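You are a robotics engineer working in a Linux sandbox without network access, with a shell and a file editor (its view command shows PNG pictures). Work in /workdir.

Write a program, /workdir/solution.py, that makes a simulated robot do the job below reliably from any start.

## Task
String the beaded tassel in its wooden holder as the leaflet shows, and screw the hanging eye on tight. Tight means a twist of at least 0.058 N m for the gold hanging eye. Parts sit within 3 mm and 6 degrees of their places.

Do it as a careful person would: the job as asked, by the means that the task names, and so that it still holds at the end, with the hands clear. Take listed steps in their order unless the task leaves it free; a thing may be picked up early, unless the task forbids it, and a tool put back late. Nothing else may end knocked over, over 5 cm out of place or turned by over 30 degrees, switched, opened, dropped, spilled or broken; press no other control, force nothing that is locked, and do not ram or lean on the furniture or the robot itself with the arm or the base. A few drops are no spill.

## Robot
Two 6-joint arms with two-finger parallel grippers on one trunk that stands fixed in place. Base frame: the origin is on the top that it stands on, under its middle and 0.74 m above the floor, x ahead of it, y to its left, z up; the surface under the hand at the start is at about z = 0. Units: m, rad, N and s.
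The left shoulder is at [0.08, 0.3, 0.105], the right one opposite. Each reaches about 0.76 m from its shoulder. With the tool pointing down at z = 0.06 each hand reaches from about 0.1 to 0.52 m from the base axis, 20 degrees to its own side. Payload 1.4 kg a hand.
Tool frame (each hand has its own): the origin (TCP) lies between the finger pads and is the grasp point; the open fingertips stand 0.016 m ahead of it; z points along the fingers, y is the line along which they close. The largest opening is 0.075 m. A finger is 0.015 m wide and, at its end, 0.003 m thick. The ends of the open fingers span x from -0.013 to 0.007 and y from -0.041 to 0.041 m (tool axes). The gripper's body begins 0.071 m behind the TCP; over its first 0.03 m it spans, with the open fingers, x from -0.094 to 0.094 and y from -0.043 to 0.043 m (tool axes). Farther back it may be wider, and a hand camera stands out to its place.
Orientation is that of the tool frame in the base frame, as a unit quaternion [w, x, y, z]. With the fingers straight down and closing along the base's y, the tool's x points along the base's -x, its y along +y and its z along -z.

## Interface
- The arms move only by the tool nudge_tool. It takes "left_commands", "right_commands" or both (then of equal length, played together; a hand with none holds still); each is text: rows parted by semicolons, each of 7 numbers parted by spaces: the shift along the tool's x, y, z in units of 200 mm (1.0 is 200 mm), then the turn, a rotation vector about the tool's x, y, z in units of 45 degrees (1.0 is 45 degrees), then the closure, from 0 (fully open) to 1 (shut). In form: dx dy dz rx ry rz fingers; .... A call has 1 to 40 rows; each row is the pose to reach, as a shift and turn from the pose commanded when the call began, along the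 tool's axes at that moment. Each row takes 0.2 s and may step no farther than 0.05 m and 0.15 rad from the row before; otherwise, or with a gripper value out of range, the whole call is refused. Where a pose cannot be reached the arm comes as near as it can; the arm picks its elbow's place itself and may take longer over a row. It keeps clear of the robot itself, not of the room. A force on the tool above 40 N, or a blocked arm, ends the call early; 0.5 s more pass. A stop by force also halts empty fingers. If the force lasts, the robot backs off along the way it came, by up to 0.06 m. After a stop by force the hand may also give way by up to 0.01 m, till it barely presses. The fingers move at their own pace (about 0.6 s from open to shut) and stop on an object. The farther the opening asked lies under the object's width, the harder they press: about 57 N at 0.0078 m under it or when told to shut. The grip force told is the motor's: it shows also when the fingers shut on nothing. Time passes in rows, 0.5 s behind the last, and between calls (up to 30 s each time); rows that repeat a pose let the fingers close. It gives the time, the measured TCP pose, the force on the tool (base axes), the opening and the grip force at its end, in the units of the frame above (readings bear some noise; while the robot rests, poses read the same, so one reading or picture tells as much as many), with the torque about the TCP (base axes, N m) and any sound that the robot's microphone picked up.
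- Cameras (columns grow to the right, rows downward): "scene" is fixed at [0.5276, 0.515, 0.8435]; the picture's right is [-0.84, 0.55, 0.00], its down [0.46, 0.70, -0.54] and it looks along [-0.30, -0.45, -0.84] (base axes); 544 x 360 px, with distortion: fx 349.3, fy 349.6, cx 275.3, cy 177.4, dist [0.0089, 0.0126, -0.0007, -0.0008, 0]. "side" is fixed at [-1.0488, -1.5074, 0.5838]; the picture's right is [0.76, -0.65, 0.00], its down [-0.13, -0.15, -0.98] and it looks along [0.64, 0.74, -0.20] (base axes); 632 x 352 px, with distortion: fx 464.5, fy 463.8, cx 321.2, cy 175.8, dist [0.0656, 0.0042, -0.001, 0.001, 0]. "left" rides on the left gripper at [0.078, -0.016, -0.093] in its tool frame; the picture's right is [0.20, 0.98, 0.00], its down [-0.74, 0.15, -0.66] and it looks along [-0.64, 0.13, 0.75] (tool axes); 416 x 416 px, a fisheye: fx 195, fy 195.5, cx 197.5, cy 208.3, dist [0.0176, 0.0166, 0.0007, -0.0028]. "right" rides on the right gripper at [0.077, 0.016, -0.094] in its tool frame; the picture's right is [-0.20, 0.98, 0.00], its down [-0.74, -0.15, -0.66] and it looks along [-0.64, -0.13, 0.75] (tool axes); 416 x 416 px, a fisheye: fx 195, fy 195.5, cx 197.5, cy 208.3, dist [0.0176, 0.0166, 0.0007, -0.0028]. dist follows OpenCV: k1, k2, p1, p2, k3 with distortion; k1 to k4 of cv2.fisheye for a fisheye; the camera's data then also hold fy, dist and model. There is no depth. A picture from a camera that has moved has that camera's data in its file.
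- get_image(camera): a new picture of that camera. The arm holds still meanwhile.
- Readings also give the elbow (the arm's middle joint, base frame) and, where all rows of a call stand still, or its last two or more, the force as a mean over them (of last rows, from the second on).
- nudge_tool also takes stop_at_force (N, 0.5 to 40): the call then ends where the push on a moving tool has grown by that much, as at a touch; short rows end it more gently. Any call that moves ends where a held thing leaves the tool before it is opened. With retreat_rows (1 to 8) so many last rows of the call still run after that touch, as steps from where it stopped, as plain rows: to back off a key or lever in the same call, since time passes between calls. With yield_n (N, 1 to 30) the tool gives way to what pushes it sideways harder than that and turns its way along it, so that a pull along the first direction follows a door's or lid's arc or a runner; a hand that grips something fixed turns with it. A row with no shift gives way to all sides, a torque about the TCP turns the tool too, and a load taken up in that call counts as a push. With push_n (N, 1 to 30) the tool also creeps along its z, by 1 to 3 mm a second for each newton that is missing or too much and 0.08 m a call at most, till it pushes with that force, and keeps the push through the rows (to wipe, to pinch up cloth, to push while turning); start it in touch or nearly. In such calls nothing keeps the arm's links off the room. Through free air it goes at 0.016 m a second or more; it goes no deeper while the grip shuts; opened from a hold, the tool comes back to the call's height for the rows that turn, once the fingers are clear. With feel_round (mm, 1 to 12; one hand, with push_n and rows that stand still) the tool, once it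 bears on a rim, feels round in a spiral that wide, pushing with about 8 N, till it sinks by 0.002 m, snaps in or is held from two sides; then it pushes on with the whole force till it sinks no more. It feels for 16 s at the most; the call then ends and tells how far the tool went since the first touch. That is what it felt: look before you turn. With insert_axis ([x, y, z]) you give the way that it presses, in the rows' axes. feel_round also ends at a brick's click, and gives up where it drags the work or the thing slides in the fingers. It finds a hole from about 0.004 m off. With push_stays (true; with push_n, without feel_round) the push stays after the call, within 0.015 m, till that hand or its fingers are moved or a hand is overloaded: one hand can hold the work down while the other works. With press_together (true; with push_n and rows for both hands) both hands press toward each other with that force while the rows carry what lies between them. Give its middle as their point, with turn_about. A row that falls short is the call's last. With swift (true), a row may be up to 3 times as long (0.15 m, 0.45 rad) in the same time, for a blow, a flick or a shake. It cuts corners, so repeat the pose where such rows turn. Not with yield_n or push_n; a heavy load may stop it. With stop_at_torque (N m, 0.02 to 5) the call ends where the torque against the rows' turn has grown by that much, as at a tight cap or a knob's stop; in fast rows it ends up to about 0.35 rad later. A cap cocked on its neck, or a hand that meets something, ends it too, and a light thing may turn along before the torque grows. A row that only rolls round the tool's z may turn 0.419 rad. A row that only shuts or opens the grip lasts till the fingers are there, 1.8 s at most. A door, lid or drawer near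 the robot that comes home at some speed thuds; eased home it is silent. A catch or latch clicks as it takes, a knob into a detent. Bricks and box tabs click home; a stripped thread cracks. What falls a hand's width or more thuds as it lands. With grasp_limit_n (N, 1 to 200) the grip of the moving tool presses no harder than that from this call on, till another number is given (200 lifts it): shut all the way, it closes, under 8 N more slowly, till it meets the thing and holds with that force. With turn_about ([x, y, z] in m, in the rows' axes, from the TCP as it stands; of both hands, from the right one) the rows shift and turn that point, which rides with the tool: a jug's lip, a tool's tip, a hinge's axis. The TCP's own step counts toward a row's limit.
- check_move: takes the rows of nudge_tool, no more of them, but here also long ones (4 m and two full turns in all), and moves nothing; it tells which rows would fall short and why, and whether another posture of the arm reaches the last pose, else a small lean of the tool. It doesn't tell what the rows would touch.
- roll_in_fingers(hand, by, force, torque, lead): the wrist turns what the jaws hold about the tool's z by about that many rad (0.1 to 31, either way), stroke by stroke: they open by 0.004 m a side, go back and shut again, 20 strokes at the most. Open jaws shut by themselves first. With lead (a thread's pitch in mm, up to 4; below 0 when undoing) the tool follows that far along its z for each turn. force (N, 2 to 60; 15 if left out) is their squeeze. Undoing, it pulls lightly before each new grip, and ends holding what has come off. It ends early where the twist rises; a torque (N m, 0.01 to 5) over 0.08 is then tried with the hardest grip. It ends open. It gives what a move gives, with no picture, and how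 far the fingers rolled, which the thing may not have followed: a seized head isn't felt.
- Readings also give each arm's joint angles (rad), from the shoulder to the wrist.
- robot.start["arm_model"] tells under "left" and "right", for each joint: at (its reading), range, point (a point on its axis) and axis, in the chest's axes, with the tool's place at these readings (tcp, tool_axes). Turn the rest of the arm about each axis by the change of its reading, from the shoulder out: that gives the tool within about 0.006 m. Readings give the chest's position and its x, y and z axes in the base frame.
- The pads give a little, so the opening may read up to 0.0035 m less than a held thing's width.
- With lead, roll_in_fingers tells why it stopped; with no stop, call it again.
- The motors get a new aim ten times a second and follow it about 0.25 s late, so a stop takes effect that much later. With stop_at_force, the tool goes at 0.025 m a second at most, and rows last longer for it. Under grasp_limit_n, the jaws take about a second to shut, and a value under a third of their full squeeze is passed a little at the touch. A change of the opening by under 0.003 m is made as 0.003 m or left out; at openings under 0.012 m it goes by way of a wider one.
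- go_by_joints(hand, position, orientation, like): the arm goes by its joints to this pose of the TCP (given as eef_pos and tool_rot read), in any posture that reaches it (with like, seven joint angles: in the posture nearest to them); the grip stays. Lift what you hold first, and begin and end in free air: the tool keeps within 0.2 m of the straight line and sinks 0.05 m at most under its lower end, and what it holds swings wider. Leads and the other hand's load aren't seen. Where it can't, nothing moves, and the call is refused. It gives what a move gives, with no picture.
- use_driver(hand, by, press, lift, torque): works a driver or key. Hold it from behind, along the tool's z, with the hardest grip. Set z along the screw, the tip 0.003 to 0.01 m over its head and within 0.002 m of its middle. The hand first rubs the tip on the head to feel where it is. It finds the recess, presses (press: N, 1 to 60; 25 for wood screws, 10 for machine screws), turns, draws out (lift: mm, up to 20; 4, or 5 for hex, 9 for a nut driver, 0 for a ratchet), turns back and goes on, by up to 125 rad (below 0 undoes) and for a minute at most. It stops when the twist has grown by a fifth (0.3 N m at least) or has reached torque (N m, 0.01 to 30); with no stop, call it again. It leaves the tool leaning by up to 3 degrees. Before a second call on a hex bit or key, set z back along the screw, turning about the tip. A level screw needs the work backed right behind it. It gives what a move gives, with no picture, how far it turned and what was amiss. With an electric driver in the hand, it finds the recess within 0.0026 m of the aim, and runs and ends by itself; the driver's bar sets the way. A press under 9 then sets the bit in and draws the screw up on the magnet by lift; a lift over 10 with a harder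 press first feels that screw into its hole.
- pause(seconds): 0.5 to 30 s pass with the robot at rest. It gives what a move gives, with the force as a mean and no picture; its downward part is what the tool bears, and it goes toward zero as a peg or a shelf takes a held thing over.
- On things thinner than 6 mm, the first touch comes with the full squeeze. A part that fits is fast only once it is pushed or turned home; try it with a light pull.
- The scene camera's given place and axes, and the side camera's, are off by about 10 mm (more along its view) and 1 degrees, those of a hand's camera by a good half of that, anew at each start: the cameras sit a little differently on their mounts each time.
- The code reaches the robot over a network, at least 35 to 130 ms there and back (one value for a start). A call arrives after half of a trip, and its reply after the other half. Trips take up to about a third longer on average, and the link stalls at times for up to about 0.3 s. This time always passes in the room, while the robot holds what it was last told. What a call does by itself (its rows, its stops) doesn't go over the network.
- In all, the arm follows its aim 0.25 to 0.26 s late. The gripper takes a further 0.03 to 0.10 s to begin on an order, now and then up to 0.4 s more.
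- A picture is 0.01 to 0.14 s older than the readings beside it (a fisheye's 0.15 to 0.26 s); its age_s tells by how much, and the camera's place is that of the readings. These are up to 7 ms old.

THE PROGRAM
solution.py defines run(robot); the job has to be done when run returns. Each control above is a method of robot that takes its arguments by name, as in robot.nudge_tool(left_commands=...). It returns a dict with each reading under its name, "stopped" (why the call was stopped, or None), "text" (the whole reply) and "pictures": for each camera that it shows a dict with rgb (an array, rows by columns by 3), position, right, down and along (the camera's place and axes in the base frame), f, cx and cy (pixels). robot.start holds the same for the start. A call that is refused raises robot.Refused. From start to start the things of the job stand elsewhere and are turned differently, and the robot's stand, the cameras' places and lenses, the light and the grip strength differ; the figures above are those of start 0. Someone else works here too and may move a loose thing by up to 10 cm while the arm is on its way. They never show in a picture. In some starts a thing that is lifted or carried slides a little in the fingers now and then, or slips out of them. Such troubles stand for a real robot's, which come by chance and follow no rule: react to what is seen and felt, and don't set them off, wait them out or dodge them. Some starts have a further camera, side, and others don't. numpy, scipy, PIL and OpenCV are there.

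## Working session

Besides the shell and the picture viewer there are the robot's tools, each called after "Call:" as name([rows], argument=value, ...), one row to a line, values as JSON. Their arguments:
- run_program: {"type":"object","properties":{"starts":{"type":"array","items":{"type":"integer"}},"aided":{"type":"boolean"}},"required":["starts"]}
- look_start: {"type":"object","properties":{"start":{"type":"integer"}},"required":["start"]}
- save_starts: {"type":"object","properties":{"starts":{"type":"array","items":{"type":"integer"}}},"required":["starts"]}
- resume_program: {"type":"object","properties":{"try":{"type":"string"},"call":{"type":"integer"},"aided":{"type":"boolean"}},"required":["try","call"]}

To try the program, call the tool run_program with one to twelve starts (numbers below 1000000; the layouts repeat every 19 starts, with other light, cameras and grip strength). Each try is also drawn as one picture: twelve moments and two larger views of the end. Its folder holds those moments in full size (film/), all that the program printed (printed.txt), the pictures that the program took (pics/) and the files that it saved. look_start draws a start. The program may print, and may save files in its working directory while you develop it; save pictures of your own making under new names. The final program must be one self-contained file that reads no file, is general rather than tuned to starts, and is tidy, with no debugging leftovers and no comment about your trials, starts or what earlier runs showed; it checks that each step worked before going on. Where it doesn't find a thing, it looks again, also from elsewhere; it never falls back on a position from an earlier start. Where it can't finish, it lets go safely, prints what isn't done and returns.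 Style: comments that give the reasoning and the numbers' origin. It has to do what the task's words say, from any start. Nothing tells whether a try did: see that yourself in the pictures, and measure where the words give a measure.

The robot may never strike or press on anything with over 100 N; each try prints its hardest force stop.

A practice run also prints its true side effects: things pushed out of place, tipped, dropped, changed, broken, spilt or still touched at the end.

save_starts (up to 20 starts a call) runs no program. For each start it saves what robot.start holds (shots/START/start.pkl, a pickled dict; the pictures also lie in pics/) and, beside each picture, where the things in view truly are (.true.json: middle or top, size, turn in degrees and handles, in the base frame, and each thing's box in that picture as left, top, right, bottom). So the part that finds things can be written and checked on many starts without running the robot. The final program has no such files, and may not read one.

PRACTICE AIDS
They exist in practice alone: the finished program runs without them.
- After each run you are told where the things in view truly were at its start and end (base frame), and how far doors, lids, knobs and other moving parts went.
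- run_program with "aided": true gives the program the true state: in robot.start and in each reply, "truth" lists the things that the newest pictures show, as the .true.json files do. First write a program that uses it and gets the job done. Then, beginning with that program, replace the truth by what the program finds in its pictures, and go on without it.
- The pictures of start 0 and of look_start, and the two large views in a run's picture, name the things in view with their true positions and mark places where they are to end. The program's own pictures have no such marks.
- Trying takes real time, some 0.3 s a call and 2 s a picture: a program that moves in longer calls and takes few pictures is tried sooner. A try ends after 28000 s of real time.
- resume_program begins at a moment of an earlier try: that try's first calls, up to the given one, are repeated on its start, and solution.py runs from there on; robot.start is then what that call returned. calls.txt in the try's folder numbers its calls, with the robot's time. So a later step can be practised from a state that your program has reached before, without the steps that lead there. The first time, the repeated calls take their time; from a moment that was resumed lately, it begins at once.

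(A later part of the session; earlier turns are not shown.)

```bash
cd /workdir/dev; cat p5_scene.py p6_plan.py
```

```text
# ---------------------------------------------------------------- what stands where

TIP_POINTS = np.array([[0, 39, 16], [0, -39, 16]]) * MM  # of the open fingers
LYING = np.array([[0.0, 0, 1], [1, 0, 0], [0, 1, 0]])  # a part's axis along the base's x


@dataclass(eq=False)
class Sighting:
    view: View
    kind: Kind
    pose: Pose  # in the camera's axes, so that it gains from every later calibration
    worth: float

    def on_table(self):
        """The pose where the line of sight meets the part's height: better than its apparent size tells."""
        pose, eye = self.view.camera @ self.pose, self.view.camera.at
        axes = about(UP, bearing(pose.axes[:, 2])) @ LYING if abs(pose.axes[2, 2]) < 0.5 else np.eye(3)
        return Pose(eye + (pose.at - eye) * (self.kind.height - eye[2]) / (pose.at[2] - eye[2]), axes)


@dataclass(eq=False)
class Thing:
    kind: Kind
    pose: Pose
    sightings: list = field(default_factory=list)
    gone: bool = False  # taken or moved: its old place still serves the calibration

    @property
    def lying(self):
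        return abs(self.pose.axes[2, 2]) < 0.5

    @property
    def worth(self):
        return sum(sighting.worth for sighting in self.sightings)


def colour_masks(view):
    image = cv2.GaussianBlur(view.image, (0, 0), 0.7)
    light = image.mean(-1)
    warm, yellow = ((image[..., k] - image[..., k + 1]) / (3 * light + 0.15) for k in (0, 1))
    grey = (abs(warm) < 0.06) & (abs(yellow) < 0.06)
    # Each bound lies about halfway between that colour's values and the nearest other's.
    return {"gold": (yellow > 0.09) & (warm > 0) & (warm < 0.75 * yellow), "red": warm > 0.25,
            "green": (warm < -0.08) & (yellow > 0.06), "white": grey & (light > 1.25), "black": grey & (light < 0.5),
            "wood": (yellow > 0.05) & (warm > 0.8 * yellow) & (warm < 0.25), "table": grey & (abs(light - 0.9) < 0.4)}


def on_bench(at):
    return -0.05 < at[0] < 0.62 and -0.45 < at[1] < 0.62


def recognise(view, masks, kind, centre, area):
    """Try one kind of part on a blob of its colour."""
    at = view.on_level(centre, kind.height)
    distance = length(at - view.camera.at)
    if not on_bench(at) or distance > 0.6:
        return None
    if kind is EYE:
        guesses = [Pose(at, about(UP, yaw) @ LYING) for yaw in np.arange(8) * math.pi / 4]
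        guesses = [guess.shifted(-5 * MM * guess.axes[:, 2]) for guess in guesses]
    else:
        guesses = [Pose(at, about(UP, yaw)) for yaw in (np.arange(4) * math.pi / 4 if kind is HOLDER else [0.0])]
    body = guesses[0](np.concatenate([piece.points for piece in kind.shape if piece.tint == kind.tint]))
    full = cv2.contourArea(cv2.convexHull(np.float32(view.project(body))))
    if not (0.2 if kind is WHITE else 0.35) < area / max(full, 1) < 1.6:  # a white bead's shady side is grey
        return None
    reach = float(np.clip(round(0.25 * math.sqrt(full)), 3, 12))
    tilt = np.array([1.5, 1.5, 20 if len(guesses) > 1 else 1.5]) * DEG
    best = None
    for guess in guesses:
        fit = view.fit(kind.shape, guess, 0.08 * distance, tilt, (reach, (reach + 2) // 2, 2, 2))
        # By its apparent size it has to be about as far off as the table is.
        score = fit.support - 1.5 * abs(math.log(length(fit.pose.at - view.camera.at) / distance))
        if fit.seen > 0.6 and score > 0.55 and (best is None or score > best[0]):
            best = score, fit
    if best is None:
        return None
    score, fit = best
    # A real part has table round it; its likeness on the leaflet has paper.
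    points, normals, tints = view.outline(kind.shape, fit.pose)
    points, normals = fit.pose(points[tints == kind.tint]), normals[tints == kind.tint]
    around = (view.project(points) + 3.5 * normals)[view.visible(points, 4 * MM)]
    if len(around) < 6 or view.sample(np.float32(masks["table"]), around).mean() < 0.4:
        return None
    worth = (score - 0.5) * 2 * fit.seen * min(1, math.sqrt(full) / 25)
    return Sighting(view, kind, view.camera.inverse() @ fit.pose, worth)


def detect(view, kinds):
    """The parts that stand on the table in a picture."""
    masks, found = colour_masks(view), []
    for tint in sorted({kind.tint for kind in kinds}):
        _, _, stats, centres = cv2.connectedComponentsWithStats(np.uint8(masks[tint]))
        for area, centre in zip(stats[1:, cv2.CC_STAT_AREA], centres[1:]):
            if area > 20 and view.visible(view.on_level(centre[None], 10 * MM))[0]:
                tries = [recognise(view, masks, kind, centre, area) for kind in kinds if kind.tint == tint]
                found += sorted(filter(None, tries), key=lambda sighting: sighting.worth)[-1:]
    return found


class Scene:
    """The map of the table. The same sightings calibrate the arms, whose readings are some degrees off."""

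    def __init__(self, hands):
        self.hands, self.views, self.things, self.tips = hands, [], [], {}
        self.kinds = list(KINDS)  # those that may still stand on the table
        self.leaflet = None

    def find_fingertips(self, view):
        hand = view.hand
        tool, view.blockers = view.camera @ hand.camera(hand.flaws).inverse(), view.blockers[1:]
        fit = view.fit(fingertips(hand.gap), tool, 6 * MM, 0.6 * DEG, (14, 8, 4, 2, 2))
        view.blockers.insert(0, (fit.pose, gripper(round(hand.gap / MM))))
        if fit.support > 0.7:
            self.tips.setdefault(hand, []).append(view.camera.local(fit.pose(TIP_POINTS)))

    def note(self, view, gate=12 * MM):
        """Enter what a picture shows, and return those things."""
        self.views.append(view)
        return [self.enter(sighting, gate) for sighting in detect(view, self.kinds)]

    def enter(self, sighting, gate):
        pose = sighting.on_table()
        gate += 0.02 * length(sighting.pose.at)
        same = [thing for thing in self.standing(sighting.kind) if length(thing.pose.at - pose.at) < gate]
        if not same:
            same = [Thing(sighting.kind, pose)]
            self.things.append(same[0])
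        same[0].sightings.append(sighting)
        return same[0]

    def regroup(self, gate):
        sightings = [sighting for thing in self.things for sighting in thing.sightings]
        self.things = []
        for sighting in sorted(sightings, key=lambda sighting: -sighting.worth):
            self.enter(sighting, gate)

    def standing(self, kind):
        """What may be parts of this kind, the surest first."""
        return sorted((thing for thing in self.things if thing.kind is kind and not thing.gone),
                      key=lambda thing: -thing.worth)

    def cameras(self, hand, views, flaws):
        q, play = np.array([view.q for view in views]), np.array([view.play for view in views])
        tool, mount = hand.place(q - play + hand.bend(q, flaws), flaws), hand.camera(flaws)
        return tool.at + tool.axes @ mount.at, tool.axes @ mount.axes

    def calibrate(self, rounds=2):
        """Adjust both arms' flaws and the things' places till all lines of sight agree."""
        things = [thing for thing in self.things if len(thing.sightings) > 1]
        each = len(USUAL_FLAWS)
        count = 2 * each + 2 * len(things)
        for _ in range(rounds):
            knowledge, pull = np.eye(count), np.zeros(count)  # in units of FLAW_SPREAD, and of m for the places
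            for number, hand in enumerate(self.hands):
                own = slice(each * number, each * (number + 1))
                pull[own] = (USUAL_FLAWS - hand.flaws) / FLAW_SPREAD
                rates, misses = self.misses(hand, things, own, count)
                weight = np.repeat(1 / (1 + (misses ** 2).sum(1) / 6), 3)
                knowledge += rates.T * weight @ rates
                pull -= rates.T * weight @ misses.ravel()
            step = np.linalg.solve(knowledge, pull)
            for hand, change in zip(self.hands, step[:2 * each].reshape(2, -1)):
                hand.flaws = hand.flaws + change * FLAW_SPREAD
            for thing, change in zip(things, step[2 * each:].reshape(-1, 2)):
                thing.pose = thing.pose.shifted([*change, 0])
        for hand in self.hands:
            views = [view for view in self.views if view.hand is hand]
            for view, at, axes in zip(views, *self.cameras(hand, views, hand.flaws)) if views else ():
                view.camera = Pose(at, axes)

    def misses(self, hand, things, own, count):
        """By how many standard deviations one hand's sightings miss their things, and the derivatives of that."""
        pairs = [(k, sighting) for k, thing in enumerate(things) for sighting in thing.sightings
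                 if sighting.view.hand is hand]
        tips = np.median(self.tips[hand], axis=0)
        which = np.array([k for k, _ in pairs], int)
        places = np.array([thing.pose.at for thing in things]).reshape(-1, 3)[which]
        seen = np.array([sighting.pose.at for _, sighting in pairs]).reshape(-1, 3)
        distance, sight = length(seen)[:, None], unit(seen)
        across = np.hypot(0.5 * MM, 0.002 * distance)  # the gears' play, and 0.4 px

        def miss(flaws, shift):
            fingers = (hand.camera(flaws).local(TIP_POINTS) - tips) / (0.3 * MM)
            if not pairs:
                return fingers
            at, axes = self.cameras(hand, [sighting.view for _, sighting in pairs], flaws)
            local = apply(np.swapaxes(axes, 1, 2), places + shift - at)
            size = np.log(length(local)[:, None] / distance) / 0.08  # the apparent size tells little
            return np.vstack([(unit(local) - sight) * distance / across + sight * size, fingers])

        base = miss(hand.flaws, 0)
        rates = np.zeros(base.shape + (count,))
        rates[..., own] = np.stack([miss(hand.flaws + 1e-3 * step, 0) - base for step in np.diag(FLAW_SPREAD)], -1) / 1e-3
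        for axis, step in enumerate((X, Y)):
            rates[np.arange(len(pairs)), :, count - 2 * (len(things) - which) + axis] = (miss(hand.flaws, 1e-5 * step) - base)[:-2] / 1e-5
        return rates.reshape(-1, count), base

    def find_leaflet(self):
        """Find the 0.42 m long foot of the bright card on a plan of the table, and put a wedge there."""
        cell = 5 * MM
        plan = np.stack(np.meshgrid(np.arange(0.2, 0.9, cell), np.arange(-0.7, 0.8, cell), [0.0], indexing="ij"), -1)
        spots = plan.reshape(-1, 3)
        total, count = np.zeros(len(spots)), np.full(len(spots), 0.5)
        for view in self.views:
            clear = view.visible(spots)
            light = view.sample(view.image.min(-1), view.project(plan[:, :, 0])).ravel()
            total += clear * np.clip(light - 1, 0, 0.4)
            count += clear
        bright = np.float32(total / count).reshape(plan.shape[:2])
        best = -1.0, None
        for yaw in np.arange(-40, 41, 2) * DEG:
            behind, along, _ = np.moveaxis(np.insert(np.mgrid[-50:51, -50:51].transpose(1, 2, 0), 2, 0, -1) * cell
                                           @ about(UP, yaw), -1, 0)
            near = (abs(behind) < 0.02) & (abs(along) < 0.21)
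            match = cv2.filter2D(bright, -1, np.float32(near * np.sign(behind)) / near.sum())
            if match.max() > best[0]:
                best = match.max(), Pose(spots[match.argmax()], about(UP, yaw))
        self.leaflet = Piece(best[1](block((0, 0, 190, -215, 215), (265, 70, 190, -215, 215)).points))
        return best


# ---------------------------------------------------------------- getting about

# The scene camera's mast stands between the arms.
MAST = [(0, 0, 20, 52), (0, 0, 70, 45)] + [(-0.15 * z, 0, z, 25) for z in range(110, 600, 35)]
# The gripper as balls, for the other arm to keep away from.
GRIPPER_BALLS = ([(0, y, 2, 17) for y in (-34, -12, 12, 34)] + [(-12, y, -28, 26) for y in (-36, 0, 36)]
                 + [(x, y, -66, 36) for x in (-14, -70) for y in (-34, 0, 34)] + [(-44, 0, z, 38) for z in (-105, -140)])
ROOM = 20 * MM  # kept free round the arms on their way: they cut corners, and the map is good to some mm only
JOINT_COST = np.array([1, 1, 1, 0.6, 0.4, 0.2])


def placed(balls, pose):
    balls = np.array(balls, float) * MM
    return np.column_stack([pose(balls[:, :3]), balls[:, 3]])


class Planner:
    def __init__(self, scene):
        self.scene = scene
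        self.built = np.zeros((0, 4))  # the tassel as far as it stands
        self.random = np.random.default_rng(0)

    def obstacles(self, hand, without, alone):
        balls = [placed(thing.kind.balls, thing.pose) for thing in self.scene.things
                 if not thing.gone and thing.worth > 0.6 and thing not in without]
        balls += [placed(MAST, Pose(np.zeros(3)))] + ([] if self in without else [self.built])
        balls.append(placed([(0, 0, z, 55) for z in (-75, -25)], Pose(hand.other.arm.base)))
        if not alone:
            balls += [np.column_stack(hand.other.balls(hand.other.links)), placed(GRIPPER_BALLS, hand.other.tool)]
        return np.vstack(balls)

    def clearance(self, hand, links, gap, without=(), alone=False, floor=True):
        """The room round the hand and its arm in each posture; below zero where a joint cannot go there."""
        room = np.full(len(links), -1.0)
        fine = hand.slack(links) > 0.045  # friction makes the command lead by up to 0.04 rad
        if not fine.any():
            return room
        tool, (centres, radii) = hand.place(links[fine]), hand.balls(links[fine])
        balls, pieces = self.obstacles(hand, without, alone), gripper(round(gap / MM))
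        local = (balls[:, :3] - tool.at[:, None]) @ tool.axes
        corners = tool.at[:, None] + np.vstack([piece.points for piece in pieces]) @ np.swapaxes(tool.axes, 1, 2)
        rooms = [piece.distance(local) - balls[:, 3] for piece in pieces]
        rooms.append((length(centres[:, :, None] - balls[:, :3]) - balls[:, 3]).min(-1) - radii)
        rooms.append(corners[:, 0 if floor else 16:, 2])  # without the floor, the fingertips may touch the table
        rooms.append((centres[..., 2] - radii)[:, :3 if not floor else None])
        # The robot itself keeps its camera some 0.1 m from the axis of the arm's foot.
        foot = centres[:, :1] - hand.arm.base
        rooms.append(np.hypot(length(foot[..., :2]), np.maximum(foot[..., 2], 0)) - 75 * MM)
        if self.scene.leaflet:
            rooms += [self.scene.leaflet.distance(corners), self.scene.leaflet.distance(centres) - radii]
        room[fine] = np.concatenate(rooms, axis=1).min(1)
        return room

    def route(self, hand, goal):
        """Corners of a short free way in joint space. Random postures serve as waypoints; only ways tried are checked."""
        ends = np.array([hand.links, goal])
        at_ends = np.maximum(self.clearance(hand, ends, hand.gap), -0.03)

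        def free(links):
            # Near its ends the way needs no more room than they have.
            away = length((links[:, None] - ends) * JOINT_COST)
            needed = np.minimum(ROOM, (at_ends - 1.5 * MM + 0.04 * away).min(1))
            return (self.clearance(hand, links, hand.gap) > needed) | (away.min(1) < 0.02)

        def between(a, b):
            return np.linspace(a, b, int(length((b - a) * JOINT_COST) / 0.03) + 2)

        for count, spread in ((0, 0), (300, 0.25), (500, 0.45)):
            drawn = (ends[0] + np.clip(self.random.uniform(-0.3, 1.3, (count, 1)), 0, 1) * (ends[1] - ends[0])
                     + self.random.normal(0, spread, (count, 6)) * self.random.uniform(0.3, 1.3, (count, 1)))
            nodes = np.vstack([ends, drawn[free(drawn)][:120]]) if count else ends
            cost = length((nodes[:, None] - nodes) * JOINT_COST) + 0.15  # a corner costs time, too
            checked = set()
            for _ in range(400):
                distance, before = dijkstra(cost, indices=1, return_predecessors=True)
                if np.isinf(distance[0]):
                    break
                way = [0]
                while way[-1] != 1:
                    way.append(before[way[-1]])
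                legs = list(zip(way, way[1:]))
                blocked = next((leg for leg in legs if leg not in checked
                                and not free(between(*nodes[list(leg)])).all()), None)
                checked.update(legs[:legs.index(blocked)] if blocked else legs)
                if not blocked:
                    if hand.allowed(np.vstack([between(*nodes[list(leg)]) for leg in legs])):
                        return list(nodes[way[1:]])
                    blocked = max(legs, key=lambda leg: cost[leg])
                cost[blocked] = cost[blocked[::-1]] = np.inf
        return None

    def travel(self, hand, goal, gap=None):
        """Go there. Returns whether the hand arrived."""
        corners = self.route(hand, goal)
        return corners is not None and not hand.sweep(corners, None if gap is None else 1 - gap / OPEN)
```

```bash
cd /workdir/dev; cat p7_job.py
```

```text
# ---------------------------------------------------------------- the job

# Postures (degrees) that keep the whole hand above the skirt's rod. Between them, the two hand cameras see each
# place within reach twice, and every joint turns, which the calibration needs.
SURVEY = np.array([[-30, -15, 85, 80, 90, 50], [-10, -15, 85, 80, 105, -40], [20, -10, 85, 80, 105, -100],
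                   [40, -20, 90, 80, 90, 0], [50, -20, 90, 80, 75, 50], [20, -5, 80, 80, 75, 100]]) * DEG
PARK = np.array([-10, -20, 85, 75, 90, 0]) * DEG
HOVER = 45 * MM
HEADINGS = np.arange(-180, 180, 10) * DEG


@dataclass
class Load:
    kind: Kind
    pose: Pose  # in the tool's axes
    lying: bool  # how it was on the table


def grasp_pose(kind, at, heading, lean):
    """The tool's pose that has a part between the middles of the pads. Place and heading may be arrays."""
    axes = tool_axes(heading, lean)
    if kind is SKIRT:
        return Pose(at + 0.112 * UP - axes @ np.array([-2, 0, 8]) * MM, axes)
    # The tips reach 7 mm under the part's middle, or nearly to the table. A pad's middle line runs 21 degrees
    # off the tool's z, from the middle of the tip.
    under = min(7 * MM, at[..., 2].min() - 0.7 * MM)
    corner = max(5.4 * math.sin(lean), -5.4 * math.sin(lean)) * MM
    back = (under - corner) / math.cos(lean - 21 * DEG) * np.array([math.sin(21 * DEG), 0, math.cos(21 * DEG)])
    return Pose(at - axes @ (np.array([0.6, 0, 16]) * MM - back), axes)


def tool_poses(load, at, axes):
    """The tool's poses that bring the load to these places and axes."""
    axes = axes @ load.axes.T
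    return Pose(at - axes @ load.at, axes)


def table_axes(heading, lying):
    return about(UP, heading) @ (LYING if lying else np.eye(3))


def best_lean(lying):
    """A part that lies has to be turned up by 90 degrees, and the wrist turns best short of level."""
    return (-10 if lying else 20) * DEG


class Job:
    def __init__(self, robot):
        self.robot = robot
        self.hands = left, right = Hand(robot, "left"), Hand(robot, "right")
        left.other, right.other = right, left
        self.scene = Scene(self.hands)
        self.planner = Planner(self.scene)
        self.holder = self.skirt = None
        self.strung = []

    def survey(self):
        for hand in self.hands:
            # Straight up first, as the skirt may stand close by. Higher up the wrist has to lean outward.
            start = hand.tool
            hand.drive([hand.solve(Pose(start.at + rise * UP, about(-Y, 4 * (rise - 0.02)) @ start.axes))
                        for rise in np.arange(1, 8) * 0.02])
            hand.sweep([PARK])
        for hand in self.hands:
            for posture in SURVEY:
                hand.sweep([posture])
                view = hand.look()
                self.scene.find_fingertips(view)
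                self.scene.note(view, 40 * MM)
            hand.sweep([PARK])
        for gate in (25, 12):
            self.scene.calibrate(4)
            self.scene.regroup(gate * MM)
        self.scene.calibrate()
        self.scene.find_leaflet()
        self.holder = self.scene.standing(HOLDER)[0]

    def watch(self, hand):
        """Take a picture and learn from it."""
        view = hand.look()
        things = self.scene.note(view)
        self.scene.calibrate()
        return view, things

    @property
    def top(self):
        """The top of the last part on the rod, above the skirt's origin."""
        return SKIRT_TOP + sum(2 * kind.height for kind in self.strung)

    def goal(self, kind):
        """Where a part's origin is when it is about to go in or on, and where it is let go."""
        if kind is SKIRT:
            seated = np.array([*self.holder.pose.at[:2], SEAT + SKIRT.height])
            return seated + 47 * MM * UP, seated
        tip = self.skirt([0, 0, ROD_TIP])
        if kind is EYE:
            return tip + 19 * MM * UP, tip
        return tip + (kind.height + 13 * MM) * UP, tip - min(30 * MM, ROD_TIP - self.top - kind.height) * UP

    def deliveries(self, hand, kind, load, gap):
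        """The cost of each way to turn about the tassel's axis when bringing a load there, and the postures."""
        above, below = (hand.solve(tool_poses(load, at, about(UP, HEADINGS))) for at in self.goal(kind))
        room = np.minimum(*(self.planner.clearance(hand, links, gap, (self.planner, self.holder), alone=True, floor=False)
                            for links in (above, below)))
        cost = abs(above[:, 4] - math.pi / 2) + 0.5 * abs(above[:, 5]) + 4 * np.maximum(0.15 - hand.slack(above), 0)
        if kind is EYE:  # it has to be turned clockwise from there, the farther the better
            strokes = np.cumprod([np.roll(room > 10 * MM, k) for k in range(11)], axis=0).sum(0)
            return np.where(strokes > 7, cost / 10 + (11 - strokes) / 4, np.inf), above
        return np.where(room > 10 * MM, cost, np.inf), above

    def reach(self, hand, poses, gap, without=()):
        """The cost of going straight down to each of these poses at the table."""
        low, high = hand.solve(poses), hand.solve(poses.shifted(HOVER * UP))
        room = np.minimum(*(self.planner.clearance(hand, links, gap, without, alone=True, floor=False)
                            for links in (low, high)))
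        cost = (0.5 * abs(low[:, 4] - math.pi / 2) + 0.3 * abs(low[:, 5]) + 100 * np.maximum(15 * MM - room, 0)
                + 3 * np.maximum(0.2 - hand.slack(low), 0))
        return np.where(room > 4 * MM, cost, np.inf)

    def onward(self, hand, kind, at, lean, lying):
        """The cost of delivering a part that was taken with this lean; 10 if that cannot be done."""
        load = grasp_pose(kind, at, 0.0, lean).inverse() @ Pose(at, table_axes(0.0, lying))
        return min(self.deliveries(hand, kind, load, self.opening(kind))[0].min(), 10)

    def grasps(self, thing):
        """Ways to take a part, the best first: (cost, hand, heading, lean). From 10 on, it cannot be delivered so."""
        found, kind, at = [], thing.kind, thing.pose.at
        headings = bearing(thing.pose.axes[:, 2]) + np.array([0, math.pi]) if thing.lying else HEADINGS
        for hand, lean in itertools.product(self.hands, np.arange(-25, 36, 5) * DEG):
            cost = self.reach(hand, grasp_pose(kind, at, headings, lean), self.opening(kind), [thing])
            if np.isfinite(cost).any():
                onward = np.full(len(cost), self.onward(hand, kind, at, lean, thing.lying))
                if kind is EYE:
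                    onward[1:] = 10  # its ring has to point away from the camera
                cost += onward + abs(lean - best_lean(thing.lying))
                found += [(cost[k], hand, headings[k], lean) for k in np.flatnonzero(np.isfinite(cost))]
        return sorted(found, key=lambda grasp: grasp[0])

    def relay(self, hand):
        """Put the load down where, and turned so that, a hand can take it anew and deliver it."""
        kind, lying, gap = hand.load.kind, hand.load.lying, self.opening(hand.load.kind)
        x, y, heading = (grid.ravel() for grid in np.meshgrid(np.arange(0.2, 0.41, 0.04), np.arange(-0.3, 0.35, 0.04), HEADINGS[::2]))
        at = np.column_stack([x, y, np.full(len(x), kind.radius if lying else kind.height)])
        puts = tool_poses(hand.load.pose, at, table_axes(heading, lying))
        cost = self.reach(hand, puts, gap) + length(at - hand.tool.at)
        fine = np.isfinite(cost)
        takes = [self.reach(taker, grasp_pose(kind, at[fine], heading[fine], lean), gap)
                 + self.onward(taker, kind, at[0], lean, lying)
                 for taker in self.hands for lean in best_lean(lying) + np.array([0, 10]) * DEG]
        cost[fine] += np.min(takes, axis=0)
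        for k in np.argsort(cost)[:5]:
            put = Pose(puts.at[k], puts.axes[k])
            say('  relay', at[k], heading[k] / DEG, cost[k])
            if cost[k] < 10 and self.planner.travel(hand, hand.solve(put.shifted(HOVER * UP))):
                hand.drive(hand.line(put.shifted(8 * MM * UP)))
                hand.drive(hand.line(put.shifted(-1 * MM * UP), 0.003))
                hand.grip(gap)
                hand.load = None
                hand.drive(hand.line(put.shifted(HOVER * UP)))
                self.scene.things.append(Thing(kind, Pose(at[k], table_axes(heading[k], lying))))
                self.watch(hand)
                return
        raise Trouble(f"no place to put the {kind.name} down")

    @staticmethod
    def opening(kind):
        return 30 * MM if kind is SKIRT else 2 * kind.radius + 18 * MM

    def make_way(self, hand):
        if length(hand.links - PARK) > 0.2:
            self.planner.travel(hand, PARK)

    def pick(self, kind):
        for _ in range(4):
            thing = self.scene.standing(kind)[0]
            for cost, hand, heading, lean in self.grasps(thing)[:5]:
                say(kind.name, hand.name, 'cost %.2f heading %.0f lean %.0f' % (cost, heading / DEG, lean / DEG))
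                self.make_way(hand.other)
                hand.grip(self.opening(kind))
                if self.planner.travel(hand, hand.solve(grasp_pose(kind, thing.pose.at, heading, lean).shifted(HOVER * UP))):
                    break
            view, things = self.watch(hand)
            if thing not in things:
                say('not seen')
                thing.gone = True
                continue
            seen = Thing(kind, thing.sightings[-1].on_table())
            if seen.lying:
                heading += wrap(2 * (bearing(seen.pose.axes[:, 2]) - heading)) / 2
            if kind is not EYE:
                seen.pose.axes = table_axes(heading, seen.lying)
            goal = grasp_pose(kind, seen.pose.at, heading, lean)
            hand.drive(hand.line(goal.shifted(7 * MM * UP)))
            hand.home_in(0 * UP, goal.at, 1 * MM)  # on the table the fingertips would stick
            hand.drive(hand.line(goal, 0.003))
            say('  seen-map', (seen.pose.at - thing.pose.at) / MM, 'miss', (hand.tool.at - goal.at) / MM, hand.force)
            hand.look()  #D
            hand.grip(0, 15)
            hand.load = Load(kind, hand.tool.inverse() @ seen.pose, seen.lying)
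            say('  gap', hand.gap / MM, self.robot.last[hand.name + '_finger_force'], hand.load.pose.at / MM)
            thing.gone = True
            hand.drive(hand.line(hand.tool.shifted((60 * MM if kind is SKIRT else HOVER) * UP)))
            view = hand.look()
            fit = self.fit_load(view, hand.tool, hand.load)
            say('  in hand', hand.gap / MM, '%.2f/%.2f' % (fit.support, fit.seen), hand.tool.local(fit.pose.at) / MM, fit.pose.axes[:2, 2] / DEG, tr(self.robot, kind, fit.pose.at))
            return hand

    def fit_load(self, view, tool, load):
        return view.fit(load.kind.shape, tool @ load.pose, 2.5 * MM, 1.5 * DEG)

    def observe(self, watcher, target):
        """Post a hand where its camera sees the target at right angles to the other's."""
        heading, lean, back = (grid.ravel() for grid in np.meshgrid(HEADINGS, np.array([35, 45, 55]) * DEG, [0.09, 0.11, 0.14, 0.18]))
        axes = tool_axes(heading, lean)
        links = watcher.solve(Pose(target + back[:, None] * unit(axes @ watcher.mount.at) + 0.015 * UP, axes))
        room = self.planner.clearance(watcher, links, OPEN)
        across = abs(np.sin(heading - bearing(target - watcher.other.tool(watcher.other.mount.at))))
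        cost = np.where(room > 25 * MM, 10 * back - 2 * across + 0.3 * abs(links[:, 4] - math.pi / 2) + abs(lean - 45 * DEG), np.inf)
        for k in np.argsort(cost)[:4]:
            say('  watcher %.0f %.0f %.2f across %.2f' % (heading[k] / DEG, lean[k] / DEG, back[k], across[k]))
            if np.isfinite(cost[k]) and self.planner.travel(watcher, links[k], OPEN):
                return

    def compare(self, hand, point, shape, guess, spot):
        """From both cameras: the way from a point of the load to a spot on something else.

        The unknowns are those two places and the offset between the two arms' calibrations.
        """
        knowledge, pull = np.diag(np.repeat([0, 0, (6 * MM) ** -2], 3)), np.zeros(9)

        def learn(unknowns, fit, part, origin=0):
            rates = np.kron(unknowns, np.eye(3))
            sight = unit(fit.pose(part) - view.camera.at)
            weight = np.linalg.inv(fit.spread_at(part) + np.outer(sight, sight) * (3 * MM) ** 2 + np.eye(3) * (0.2 * MM) ** 2)
            knowledge[:] += rates.T @ weight @ rates
            pull[:] += rates.T @ weight @ (fit.pose(part) - origin)

        for looker in (hand, hand.other):
            view, tool, foreign = looker.look(), hand.tool, int(looker is not hand)
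            if foreign:
                own, (_, pieces) = view.blockers
                view.blockers = [own]
                fingers = view.fit(fingertips(hand.gap), tool, 5 * MM, 1 * DEG, (9, 6, 3, 2))
                learn([0, 0, 1], fingers, 10 * MM * UP, tool(10 * MM * UP))
                guess, tool = guess.shifted(fingers.pose.at - tool.at), fingers.pose
                view.blockers.append((tool, pieces))
                say('    fingers %.2f/%.2f' % (fingers.support, fingers.seen), (tool.at - hand.tool.at) / MM)
            load = self.fit_load(view, tool, hand.load)
            view.blockers.append((load.pose, hand.load.kind.shape))
            fixed = view.fit(shape, guess, 4 * MM, 1.5 * DEG, (8, 5, 3, 2))
            learn([1, 0, foreign], load, point)
            learn([0, 1, foreign], fixed, spot)
            say('    [%d] %s load %.2f/%.2f' % (view.n, looker.name[0], load.support, load.seen), tool.local(load.pose.at) / MM, 'fixed %.2f/%.2f' % (fixed.support, fixed.seen), fixed.pose(spot) / MM, 'd', (fixed.pose(spot) - load.pose(point)) / MM)
        held, target, offset = np.linalg.solve(knowledge, pull).reshape(3, 3)
        say('   way', (target - held) / MM, 'offset', offset / MM, 'held', hand.tool.local(held) / MM, tr(self.robot, hand.load.kind, hand.tool.at))
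        return target - held

    def align(self, hand, point, shape, guess, spot, above, within):
        held, height = hand.load.pose(point), None
        for attempt in range(6):
            target = hand.tool(held) + self.compare(hand, point, shape, guess, spot)
            # Only the first pictures, from higher up, show the spot's height well.
            height = target[2] = target[2] if height is None else height
            way = target - hand.tool(held)
            if length(way[:2]) < within and attempt:
                break
            if abs(way[2] + above) > 3 * MM or length(way[:2]) > 3 * MM:
                hand.drive(hand.line(hand.tool.shifted(way + above * UP), 0.004))
            hand.home_in(held, target, 0.4 * MM)
            say('   moved', (hand.tool(held) - target) / MM)
        return target - hand.tool(held)

    def lower(self, hand, depth, step=0.004):
        goal = hand.tool.shifted(-depth * UP)
        hand.drive(hand.line(goal, step))
        say('   lowered %.0f' % (depth / MM), (hand.tool.at - goal.at) / MM, hand.force)
        return hand.tool.at[2] - goal.at[2]

    def seat_skirt(self):
        hand = self.pick(SKIRT)
        cost, above = self.deliveries(hand, SKIRT, hand.load.pose, hand.gap)
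        say(self.planner.travel(hand, above[cost.argmin()]))
        self.observe(hand.other, self.holder.pose.at + 0.04 * UP)
        way = self.align(hand, -SKIRT.height * UP, HOLDER.shape, self.holder.pose, (RIM - HOLDER.height) * UP, 8 * MM, 0.8 * MM)
        self.lower(hand, 10 * MM - way[2])
        self.lower(hand, RIM - SEAT - 8 * MM)
        hand.grip(30 * MM)
        hand.load = None
        self.skirt = Pose(self.goal(SKIRT)[1])
        self.planner.built = placed(SKIRT.balls, self.skirt)
        self.scene.kinds.remove(SKIRT)
        hand.drive(hand.line(hand.tool.shifted(-0.05 * unit(hand.tool.axes[:, 2] * (1, 1, 0)) + 0.02 * UP)))
        hand.look()
        say(tr(self.robot, SKIRT, None))

    def string(self, kind):
        hand = self.pick(kind)
        cost, above = self.deliveries(hand, kind, hand.load.pose, hand.gap)
        say(self.planner.travel(hand, above[cost.argmin()]))
        self.observe(hand.other, self.skirt([0, 0, ROD_TIP]))
        args = hand, -kind.height * UP, [rod(self.top + 5 * MM)], self.skirt, ROD_TIP * UP
        way = self.align(*args, 6 * MM, 1.0 * MM)
        self.lower(hand, 8 * MM - way[2], 0.002)
        self.compare(*args)  #D
        self.lower(hand, min(60 * MM, ROD_TIP - self.top - 2 * MM) - 8 * MM)
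        hand.grip(self.opening(kind))
        hand.load = None
        self.planner.built = np.vstack([self.planner.built, placed([(0, 0, (self.top + kind.height) / MM, kind.radius / MM)], self.skirt)])
        self.strung.append(kind)
        hand.drive(hand.line(hand.tool.shifted(-0.04 * unit(hand.tool.axes[:, 2] * (1, 1, 0)) + 0.03 * UP)))
        hand.look()
        hand.other.look()
        say(tr(self.robot, kind, self.skirt.at), tr(self.robot, SKIRT, None))
```

```bash
cd /workdir/dev; for f in dbg.py dv.py e8.py e9.py ex.py cam.py; do echo "### $f"; cat $f; done; ls ../runs/021_start0 ../runs/022_start0; cat ../runs/021_start0/printed.txt | tail -40
```

```text
### dbg.py
import pickle as _pk
np.set_printoptions(precision=2,suppress=True,linewidth=190)
class Rec:
    """Records pictures and replies of a development run."""
    def __init__(s,robot): s.r=robot; s.start=robot.start; s.Refused=robot.Refused; s.log=[]; s.moves=[]; s.last=robot.start; s.truth=robot.start.get('truth'); s.n=0; s.tag=''
    def __getattr__(s,name):
        def call(**kw):
            r=getattr(s.r,name)(**kw); s.n+=1
            if r.get('truth'): s.truth=r['truth']+[t for t in s.truth or [] if t['name'] not in [u['name'] for u in r['truth']]]
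            if name=='get_image' and kw['camera']=='scene': pass
            elif name=='get_image': s.log.append(dict(n=s.n,tag=s.tag,cam=kw['camera'],pic=r['pictures'][kw['camera']],truth=r.get('truth'),read={k:v for k,v in s.last.items() if k not in('pictures','truth','text')}))
            elif 'time' in r:
                s.last=r; s.moves.append(dict(n=s.n,name=name,**{k:v for k,v in r.items() if k not in('pictures','truth','text')}))
                if r.get('stopped'): print('   [%d] STOP'%s.n,r['stopped'][:200])
                for line in r['text'].split('\n'):
                    if 'sound' in line.lower() or 'hear' in line.lower(): print('   [%d]'%s.n,line[:200])
            return r
        return call
    def true(s,name,near=None):
        T=[t for t in s.truth if name in t['name']]
        if near is not None: T.sort(key=lambda t:np.linalg.norm(np.array(t['centre'])-near))
        return T[0] if T else None
    def save(s,**kw): _pk.dump(dict(log=s.log,moves=s.moves,start=s.start,**kw),open('log.pkl','wb'))
_look=Hand.look
def _logged_look(self):
    v=_look(self); e=self.robot.log[-1]; e.update(q=self.q,play=self.play,gap=self.gap,oq=self.other.q,oplay=self.other.play,ogap=self.other.gap,flaws=self.flaws,oflaws=self.other.flaws,mount=(self.mount.at,self.mount.axes)); v.n=self.robot.n; return v
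Hand.look=_logged_look
def report(robot,scene):
    T=robot.start.get('truth') or []
    for th in scene.things:
        if th.gone: continue
        c=[t for t in T if t['name']==th.kind.name]; off=th.pose([0,0,0.0095]) if th.kind is EYE else th.pose.at
        print('  %-17s n=%d w=%.1f'%(th.kind.name,len(th.sightings),th.worth),th.pose.at[:2]*1e3,min(((off-t['centre'])[:2]*1e3 for t in c),key=length) if c else '')
def tr(robot,kind,near):
    t=robot.true(kind.name,near) if robot.truth else None
    return t and 'TRUE %s tilt %s yaw %s'%(t['centre'],t['tilt'],t['yaw'])
say=print
def _rebuild(name): return object.__new__(globals()[name])
class _P(_pk.Pickler):
    def persistent_id(s,o):
        if isinstance(o,Kind): return ('kind',o.name)
        if isinstance(o,Rec): return ('robot','')
        if isinstance(o,type) and globals().get(o.__name__) is o and o.__name__ in('Job','Hand','Scene','Planner','Thing','Sighting','Pose','View','Piece','Kinematics','Load','Stance'): return ('class',o.__name__)
        if isinstance(o,np.ndarray) and o.ndim==3 and o.shape[0]>300: return ('none','')
def checkpoint(job):
    with open('state_%d.pkl'%(job.robot.n+job.robot.base),'wb') as f: _P(f).dump(job)
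    print('CHECKPOINT',job.robot.n+job.robot.base,'t=%.0f'%job.robot.last['time'])
def restore(robot,path):
    class U(_pk.Unpickler):
        def persistent_load(s,p): return {'kind':lambda:next(k for k in KINDS if k.name==p[1]),'robot':lambda:robot,'class':lambda:globals()[p[1]],'none':lambda:None}[p[0]]()
    robot.base=int(path.split('_')[-1][:-4]); return U(open(path,'rb')).load()
Rec.base=0
### dv.py
import glob,json,pickle,os,sys
for _f in sorted(glob.glob('/workdir/dev/p[0-9]_*.py')): exec(compile(open(_f).read(),_f,'exec'))
from cam import sheet,crop,plot
from PIL import Image
from scipy.optimize import least_squares
np.set_printoptions(precision=2,suppress=True,linewidth=190)
def pic(path):
    path=path[:-4] if path.endswith('.png') else path
    d=json.load(open(path+'.json')); d['rgb']=np.array(Image.open(path+'.png').convert('RGB')); return d
def show(v,items,centre=None,half=40,scale=5,gain=130):
    """items: list of (shape,pose) or arrays of points"""
    im=(np.clip(v.image*gain/255,0,1)**0.8*255).astype(np.uint8)
    if centre is None: centre=v.project(items[0][1].at)
    elif len(centre)==3: centre=v.project(np.array(centre))
    out=crop(im,centre[0],centre[1],half,scale); cols=[(0,255,255),(255,0,255),(0,255,0),(255,128,0)]
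    for k,it in enumerate(items):
        if isinstance(it,tuple):
            sh=[Piece(p.points,p.tint or 'black',p.cut) for p in it[0]]
            P=it[1](v.outline(sh,it[1])[0])
        else: P=np.atleast_2d(it)
        if not len(P): continue
        vis=v.visible(P)
        for u,ok in zip((v.project(P)-centre+half)*scale-0.5,vis):
            if abs(u).max()<5000: cv2.circle(out,tuple(np.round(u*4).astype(int)),4 if ok else 0,cols[k%4] if ok else (255,255,0),-1,cv2.LINE_AA,2)
    return out
def load_run(run):
    d=pickle.load(open(glob.glob(f'/workdir/runs/{run}*/log.pkl')[0],'rb')); return d
import types,time
def replay(run,nominal=True):
    """hands and views of a logged run"""
    d=load_run(run); rb=types.SimpleNamespace(start=d['start']); H={h:Hand(rb,h) for h in('left','right')}; H['left'].other,H['right'].other=H['right'],H['left']; views=[]
    for e in d['log']:
        h=H[e['cam']]; o=h.other; h.q,h.play,h.gap,o.q,o.play,o.gap=(e[k] for k in('q','play','gap','oq','oplay','ogap')); h.mount=Pose(*e['mount'])
        if not nominal: h.flaws,o.flaws=e['flaws'],e['oflaws']
        rb.get_image=lambda camera:{'pictures':{camera:e['pic']}}; v=h.look(); v.e=e; v.n=e['n']; v.tool=h.tool; views.append(v)
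    return d,list(H.values()),views
def report(T,scene):
    for th in scene.things:
        if th.gone: continue
        c=[t for t in T if t['name']==th.kind.name]; off=th.pose([0,0,0.009]) if th.kind is EYE else th.pose.at
        e=min(((off-t['centre'])[:2]*1e3 for t in c),key=length) if c else th.pose.at[:2]*1e3
        print('  %s n%d w%.1f %s'%(th.kind.name.split()[-1 if 'bead' not in th.kind.name else 0],len(th.sightings),th.worth,np.round(e,1)),end=';')
    print()
def load_state(path):
    path=glob.glob('/workdir/runs/'+path.replace('/','*/state_')+'.pkl')[0]
    class U(pickle.Unpickler):
        def persistent_load(s,p): return {'kind':lambda:next(k for k in KINDS if k.name==p[1]),'robot':lambda:None,'class':lambda:globals()[p[1]],'none':lambda:None}[p[0]]()
    return U(open(path,'rb')).load()
say=print
### e8.py
def run(robot):
    robot=Rec(robot); job=Job(robot)
    try:
        job.survey(); checkpoint(job); job.seat_skirt()
        for kind in BEADS:
            checkpoint(job); job.string(kind)
        checkpoint(job)
    finally: robot.save()
### e9.py
def run(robot):
    robot=Rec(robot); job=restore(robot,'/workdir/runs/021_start0/state_741.pkl')
    try:
        hand=job.hands[1]; S=Sw(job,hand,lean=45*DEG)
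        hand.drive(hand.line(S.one(50)))
        for dz in (0,-8,-16,-28,-45):
            S.dz=0; hand.home_in(0*UP,S.one(50).at,1*MM,1); hand.grip(0,25); S.dz=dz*MM; keep=hand.extra_lead.copy()
            hand.drive(hand.line(S.one(50),.004)); state(robot,hand,'press %d'%dz,(hand.tool.at-S.one(50).at)/MM)
            for a,b in ((50,15),(15,-20)):
                hand.drive(S.arc(a,b)); state(robot,hand,'turn',(hand.tool.at-S.one(b).at)/MM); hand.extra_lead=keep.copy()
            S.dz=0; hand.drive(hand.line(S.one(-20),.004)); hand.extra_lead=keep.copy()
            hand.grip(36*MM); hand.drive(S.arc(-20,50))
        state(robot,hand,'end')
    finally: robot.save()
### ex.py
def state(robot,hand,tag,extra=''):
    robot.get_image(camera='scene'); e,s,b=robot.true('eye'),robot.true('skirt'),robot.true('black')
    print(tag,'eye',e['centre'],e['yaw'],e['tilt'],'sk',s['centre'][2],s['yaw'],'rel',round(wrap((e['yaw']-s['yaw'])*DEG)/DEG),'F',hand.force,'T',hand.torque[2],'gap %.1f'%(hand.gap/MM),extra)
def stack_shape(job):
    sh=[]; z=SKIRT_TOP
    for k in job.strung:
        sh+=[Piece(p.points+(z+k.height)*UP,p.tint) for p in k.shape]; z+=2*k.height
    return sh
def see_stack(job,hand,guess,eye_z=None):
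    v=hand.look(); top=job.top; sh=[Piece(p.points-top*UP,p.tint) for p in stack_shape(job)]
    f=v.fit(sh,guess,6*MM,2*DEG,(16,10,6,3,2,2))
    b=v.fit(EYE.shape[:1],Pose(f.pose([0,0,8.5*MM]),f.pose.axes),np.array([.5,.5,2])*MM,.5*DEG,(4,3,2))
    return f,f.pose.local(b.pose.at)[2]-6.2*MM,b
class Sw:
    def __init__(s,job,hand,lean=65*DEG,point=np.array([.5,0,11])*MM):
        s.hand=hand; s.lean=lean; s.point=point; s.b=bearing(job.skirt.at-hand.arm.base); s.yaws=s.b+np.array([-55,0,55])*DEG; s.tops=job.ex['tops']; s.gap=0; s.dz=0
    def poses(s,y):
        y=s.b+np.atleast_1d(y)*DEG; c=np.vander(y,3)@np.polyfit(s.yaws,s.tops,2)+(s.gap+6.2*MM+s.dz)*UP; ax=tool_axes(y,s.lean); return Pose(c-ax@s.point,ax)
    def one(s,y): p=s.poses(y); return Pose(p.at[0],p.axes[0])
    def arc(s,a,b,step=7): return s.hand.solve(s.poses(np.linspace(a,b,int(abs(a-b)/step)+2)[1:]))
### cam.py
from kin import *
import json, pickle, glob
from PIL import Image

class Cam:
    def __init__(s, d, rgb=None):
        s.rgb = d.get('rgb') if rgb is None else rgb
        s.p = np.array(d['position'], float)
        R = np.array([d['right'], d['down'], d['along']], float).T
        u, _, v = np.linalg.svd(R); s.R = u @ v
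        s.K = np.array([[d['f'], 0, d['cx']], [0, d.get('fy', d['f']), d['cy']], [0, 0, 1.]])
        s.dist = np.array(d['dist'], float); s.fish = d['model'] == 'fisheye'
    def project(s, P):
        X = (np.asarray(P, float) - s.p) @ s.R
        if s.fish:
            r = np.hypot(X[..., 0], X[..., 1]); t = np.arctan2(r, X[..., 2]); k = s.dist
            td = t * (1 + k[0] * t**2 + k[1] * t**4 + k[2] * t**6 + k[3] * t**8)
            xy = X[..., :2] * (td / np.maximum(r, 1e-12))[..., None]
        else:
            xy = X[..., :2] / X[..., 2:]; r2 = (xy**2).sum(-1, keepdims=True); k = s.dist
            xy = xy * (1 + k[0] * r2 + k[1] * r2**2)
        return xy * [s.K[0, 0], s.K[1, 1]] + s.K[:2, 2]
    def ray(s, uv):
        xy = (np.asarray(uv, float) - s.K[:2, 2]) / [s.K[0, 0], s.K[1, 1]]
        r = np.maximum(np.hypot(xy[..., 0], xy[..., 1]), 1e-12); k = s.dist; t = r.copy()
        for _ in range(8):
            t = r / ((1 + k[0] * t**2 + k[1] * t**4 + k[2] * t**6 + k[3] * t**8) if s.fish else (1 + k[0] * t**2 + k[1] * t**4))
        if not s.fish: t = np.arctan(t)
        X = np.concatenate([xy * (np.sin(t) / r)[..., None], np.cos(t)[..., None]], -1)
        return X @ s.R.T
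    def on_plane(s, uv, z):
        d = s.ray(uv); return s.p + d * ((z - s.p[2]) / d[..., 2])[..., None]

def load(path):
    path = path[:-4] if path.endswith('.png') else path
    return Cam(json.load(open(path + '.json')), np.array(Image.open(path + '.png').convert('RGB')))

def sheet(ims, out, cols=4, scale=1.0, labels=None):
    ims = [np.array(Image.open(i).convert('RGB')) if isinstance(i, str) else i for i in ims]
    ims = [cv2.resize(np.ascontiguousarray(i), None, fx=scale, fy=scale, interpolation=cv2.INTER_CUBIC if scale > 1 else cv2.INTER_AREA) for i in ims]
    h = max(i.shape[0] for i in ims); w = max(i.shape[1] for i in ims); cols=min(cols,len(ims))
    W = np.zeros((h * ((len(ims) + cols - 1) // cols), w * cols, 3), np.uint8)
    for k, i in enumerate(ims):
        if i.ndim==2: i=np.repeat(i[...,None],3,2)
        y, x = h * (k // cols), w * (k % cols); W[y:y + i.shape[0], x:x + i.shape[1]] = i
        if labels: cv2.putText(W, str(labels[k]), (x + 2, y + 12), 0, 0.42, (255, 255, 0), 1, cv2.LINE_AA)
    Image.fromarray(W).save(out)

def crop(c, u, v, half, scale):
    im = c.rgb if hasattr(c,'rgb') else c
    M = np.array([[1/scale,0,u-half+0.5/scale],[0,1/scale,v-half+0.5/scale]],np.float32)
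    return cv2.warpAffine(im,M,(int(2*half*scale),)*2,flags=cv2.INTER_CUBIC|cv2.WARP_INVERSE_MAP)

def virtual(c, d, up, half, n=400):
    """pinhole view along d; half = tan of half angle"""
    d=unit(d); r=unit(np.cross(d,up)); dn=np.cross(d,r)
    g=np.linspace(-half,half,n); X,Y=np.meshgrid(g,g)
    uv=c.project(c.p+d+X[...,None]*r+Y[...,None]*dn).astype(np.float32)
    return cv2.remap(c.rgb,uv[...,0],uv[...,1],cv2.INTER_CUBIC)

def plot(series, w=260, h=200, title='', ylim=None):
    im=np.full((h,w,3),255,np.uint8); cols=[(200,0,0),(0,130,0),(0,0,220),(200,120,0),(130,0,160),(0,150,150)]
    xs=np.concatenate([np.asarray(s[0],float) for s in series]); ys=np.concatenate([np.asarray(s[1],float) for s in series])
    x0,x1=xs.min(),xs.max(); y0,y1=ylim or (ys.min(),ys.max())
    f=lambda x,y:np.stack([10+(np.asarray(x)-x0)/(x1-x0+1e-12)*(w-20),h-8-(np.asarray(y)-y0)/(y1-y0+1e-12)*(h-28)],-1).round().astype(np.int32)
    cv2.polylines(im,[f([x0,x1],[0,0])],False,(180,180,180))
    for s,c in zip(series,cols): cv2.polylines(im,[f(*s)],False,c,1,cv2.LINE_AA)
    cv2.putText(im,f'{title} [{y0:.3g},{y1:.3g}]',(2,12),0,0.4,(0,0,0),1,cv2.LINE_AA); return im
../runs/021_start0:
calls.txt
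film
film.png
log.pkl
pics
printed.txt
solution.py
state_676.pkl
state_690.pkl
state_704.pkl
state_716.pkl
state_730.pkl
state_741.pkl

../runs/022_start0:
calls.txt
film
film.png
log.pkl
pics
printed.txt
solution.py
turn eye [0.318, 0.049, 0.214] -58.0 1 sk 0.107 -57.0 rel -1 F [2.5 0.5 1.6] T 0.06 gap 18.4 [-0.68 -1.5   1.17]
turn eye [0.318, 0.052, 0.214] -97.0 1 sk 0.107 -65.0 rel -32 F [-0.7 -2.7 -0.2] T 0.05 gap 18.4 [-0.87  2.27  1.87]
turn eye [0.318, 0.049, 0.214] -132.0 1 sk 0.107 -68.0 rel -64 F [ 0.  -2.8  0. ] T 0.06 gap 18.4 [0.5  2.28 1.94]
CHECKPOINT 676 t=904
turn eye [0.319, 0.051, 0.214] -168.0 1 sk 0.107 -78.0 rel -90 F [1.8 1.3 1.4] T 0.06 gap 18.1 [-0.13  0.07 -0.1 ]
turn eye [0.319, 0.051, 0.214] 153.0 1 sk 0.107 -87.0 rel -120 F [-0.5 -1.8 -0.1] T 0.05 gap 18.1 [-0.22  0.72 -0.13]
turn eye [0.319, 0.049, 0.214] 118.0 1 sk 0.107 -101.0 rel -141 F [ 0.  -3.  -0.4] T 0.03 gap 18.1 [0.3  1.96 0.73]
CHECKPOINT 690 t=922
turn eye [0.318, 0.047, 0.214] 82.0 0 sk 0.107 -123.0 rel -155 F [2.1 1.8 0.4] T 0.08 gap 18.2 [-1.03 -1.88 -0.21]
turn eye [0.317, 0.049, 0.214] 43.0 0 sk 0.107 -161.0 rel -156 F [-0.9 -1.9  0.1] T 0.04 gap 18.2 [-1.49 -0.1   0.26]
turn eye [0.317, 0.049, 0.214] 8.0 0 sk 0.107 164.0 rel -156 F [ 0.8 -3.3 -0.3] T 0.09 gap 18.2 [-0.1   2.82  0.46]
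CHECKPOINT 704 t=941
turn eye [0.319, 0.048, 0.214] -28.0 1 sk 0.107 135.0 rel -163 F [2.4 0.5 1.9] T 0.04 gap 18.4 [-0.16 -0.79  1.74]
turn eye [0.318, 0.049, 0.214] -68.0 0 sk 0.107 99.0 rel -167 F [-0.3 -1.  -0.5] T 0.01 gap 18.4 [0.06 0.55 1.48]
turn eye [0.316, 0.049, 0.214] -103.0 0 sk 0.107 64.0 rel -167 F [ 0.4 -3.  -0.3] T 0.02 gap 18.4 [0.51 2.32 2.31]
CHECKPOINT 716 t=958
turn eye [0.317, 0.052, 0.214] -139.0 1 sk 0.107 29.0 rel -168 F [1.9 1.1 1.5] T 0.03 gap 18.2 [-1.9   1.32 -0.66]
turn eye [0.319, 0.051, 0.214] -178.0 1 sk 0.107 -9.0 rel -169 F [-0.5 -2.3 -1.2] T 0.05 gap 18.2 [-0.82  1.2  -0.63]
turn eye [0.319, 0.049, 0.214] 147.0 1 sk 0.107 -44.0 rel -169 F [ 1.7 -2.9 -0.5] T 0.06 gap 18.2 [0.68 1.65 0.03]
CHECKPOINT 730 t=976
turn eye [0.319, 0.048, 0.214] 110.0 0 sk 0.107 -81.0 rel -169 F [2.1 0.9 1.2] T 0.06 gap 18.4 [-0.14 -1.69 -0.92]
turn eye [0.317, 0.05, 0.214] 71.0 0 sk 0.107 -120.0 rel -169 F [-1.  -2.9 -2.1] T 0.01 gap 18.4 [-1.61  0.95 -0.9 ]
turn eye [0.317, 0.049, 0.214] 36.0 0 sk 0.107 -154.0 rel -170 F [ 0.4 -3.6 -2.3] T 0.0 gap 18.4 [-0.11  2.05 -0.49]
CHECKPOINT 741 t=992
```

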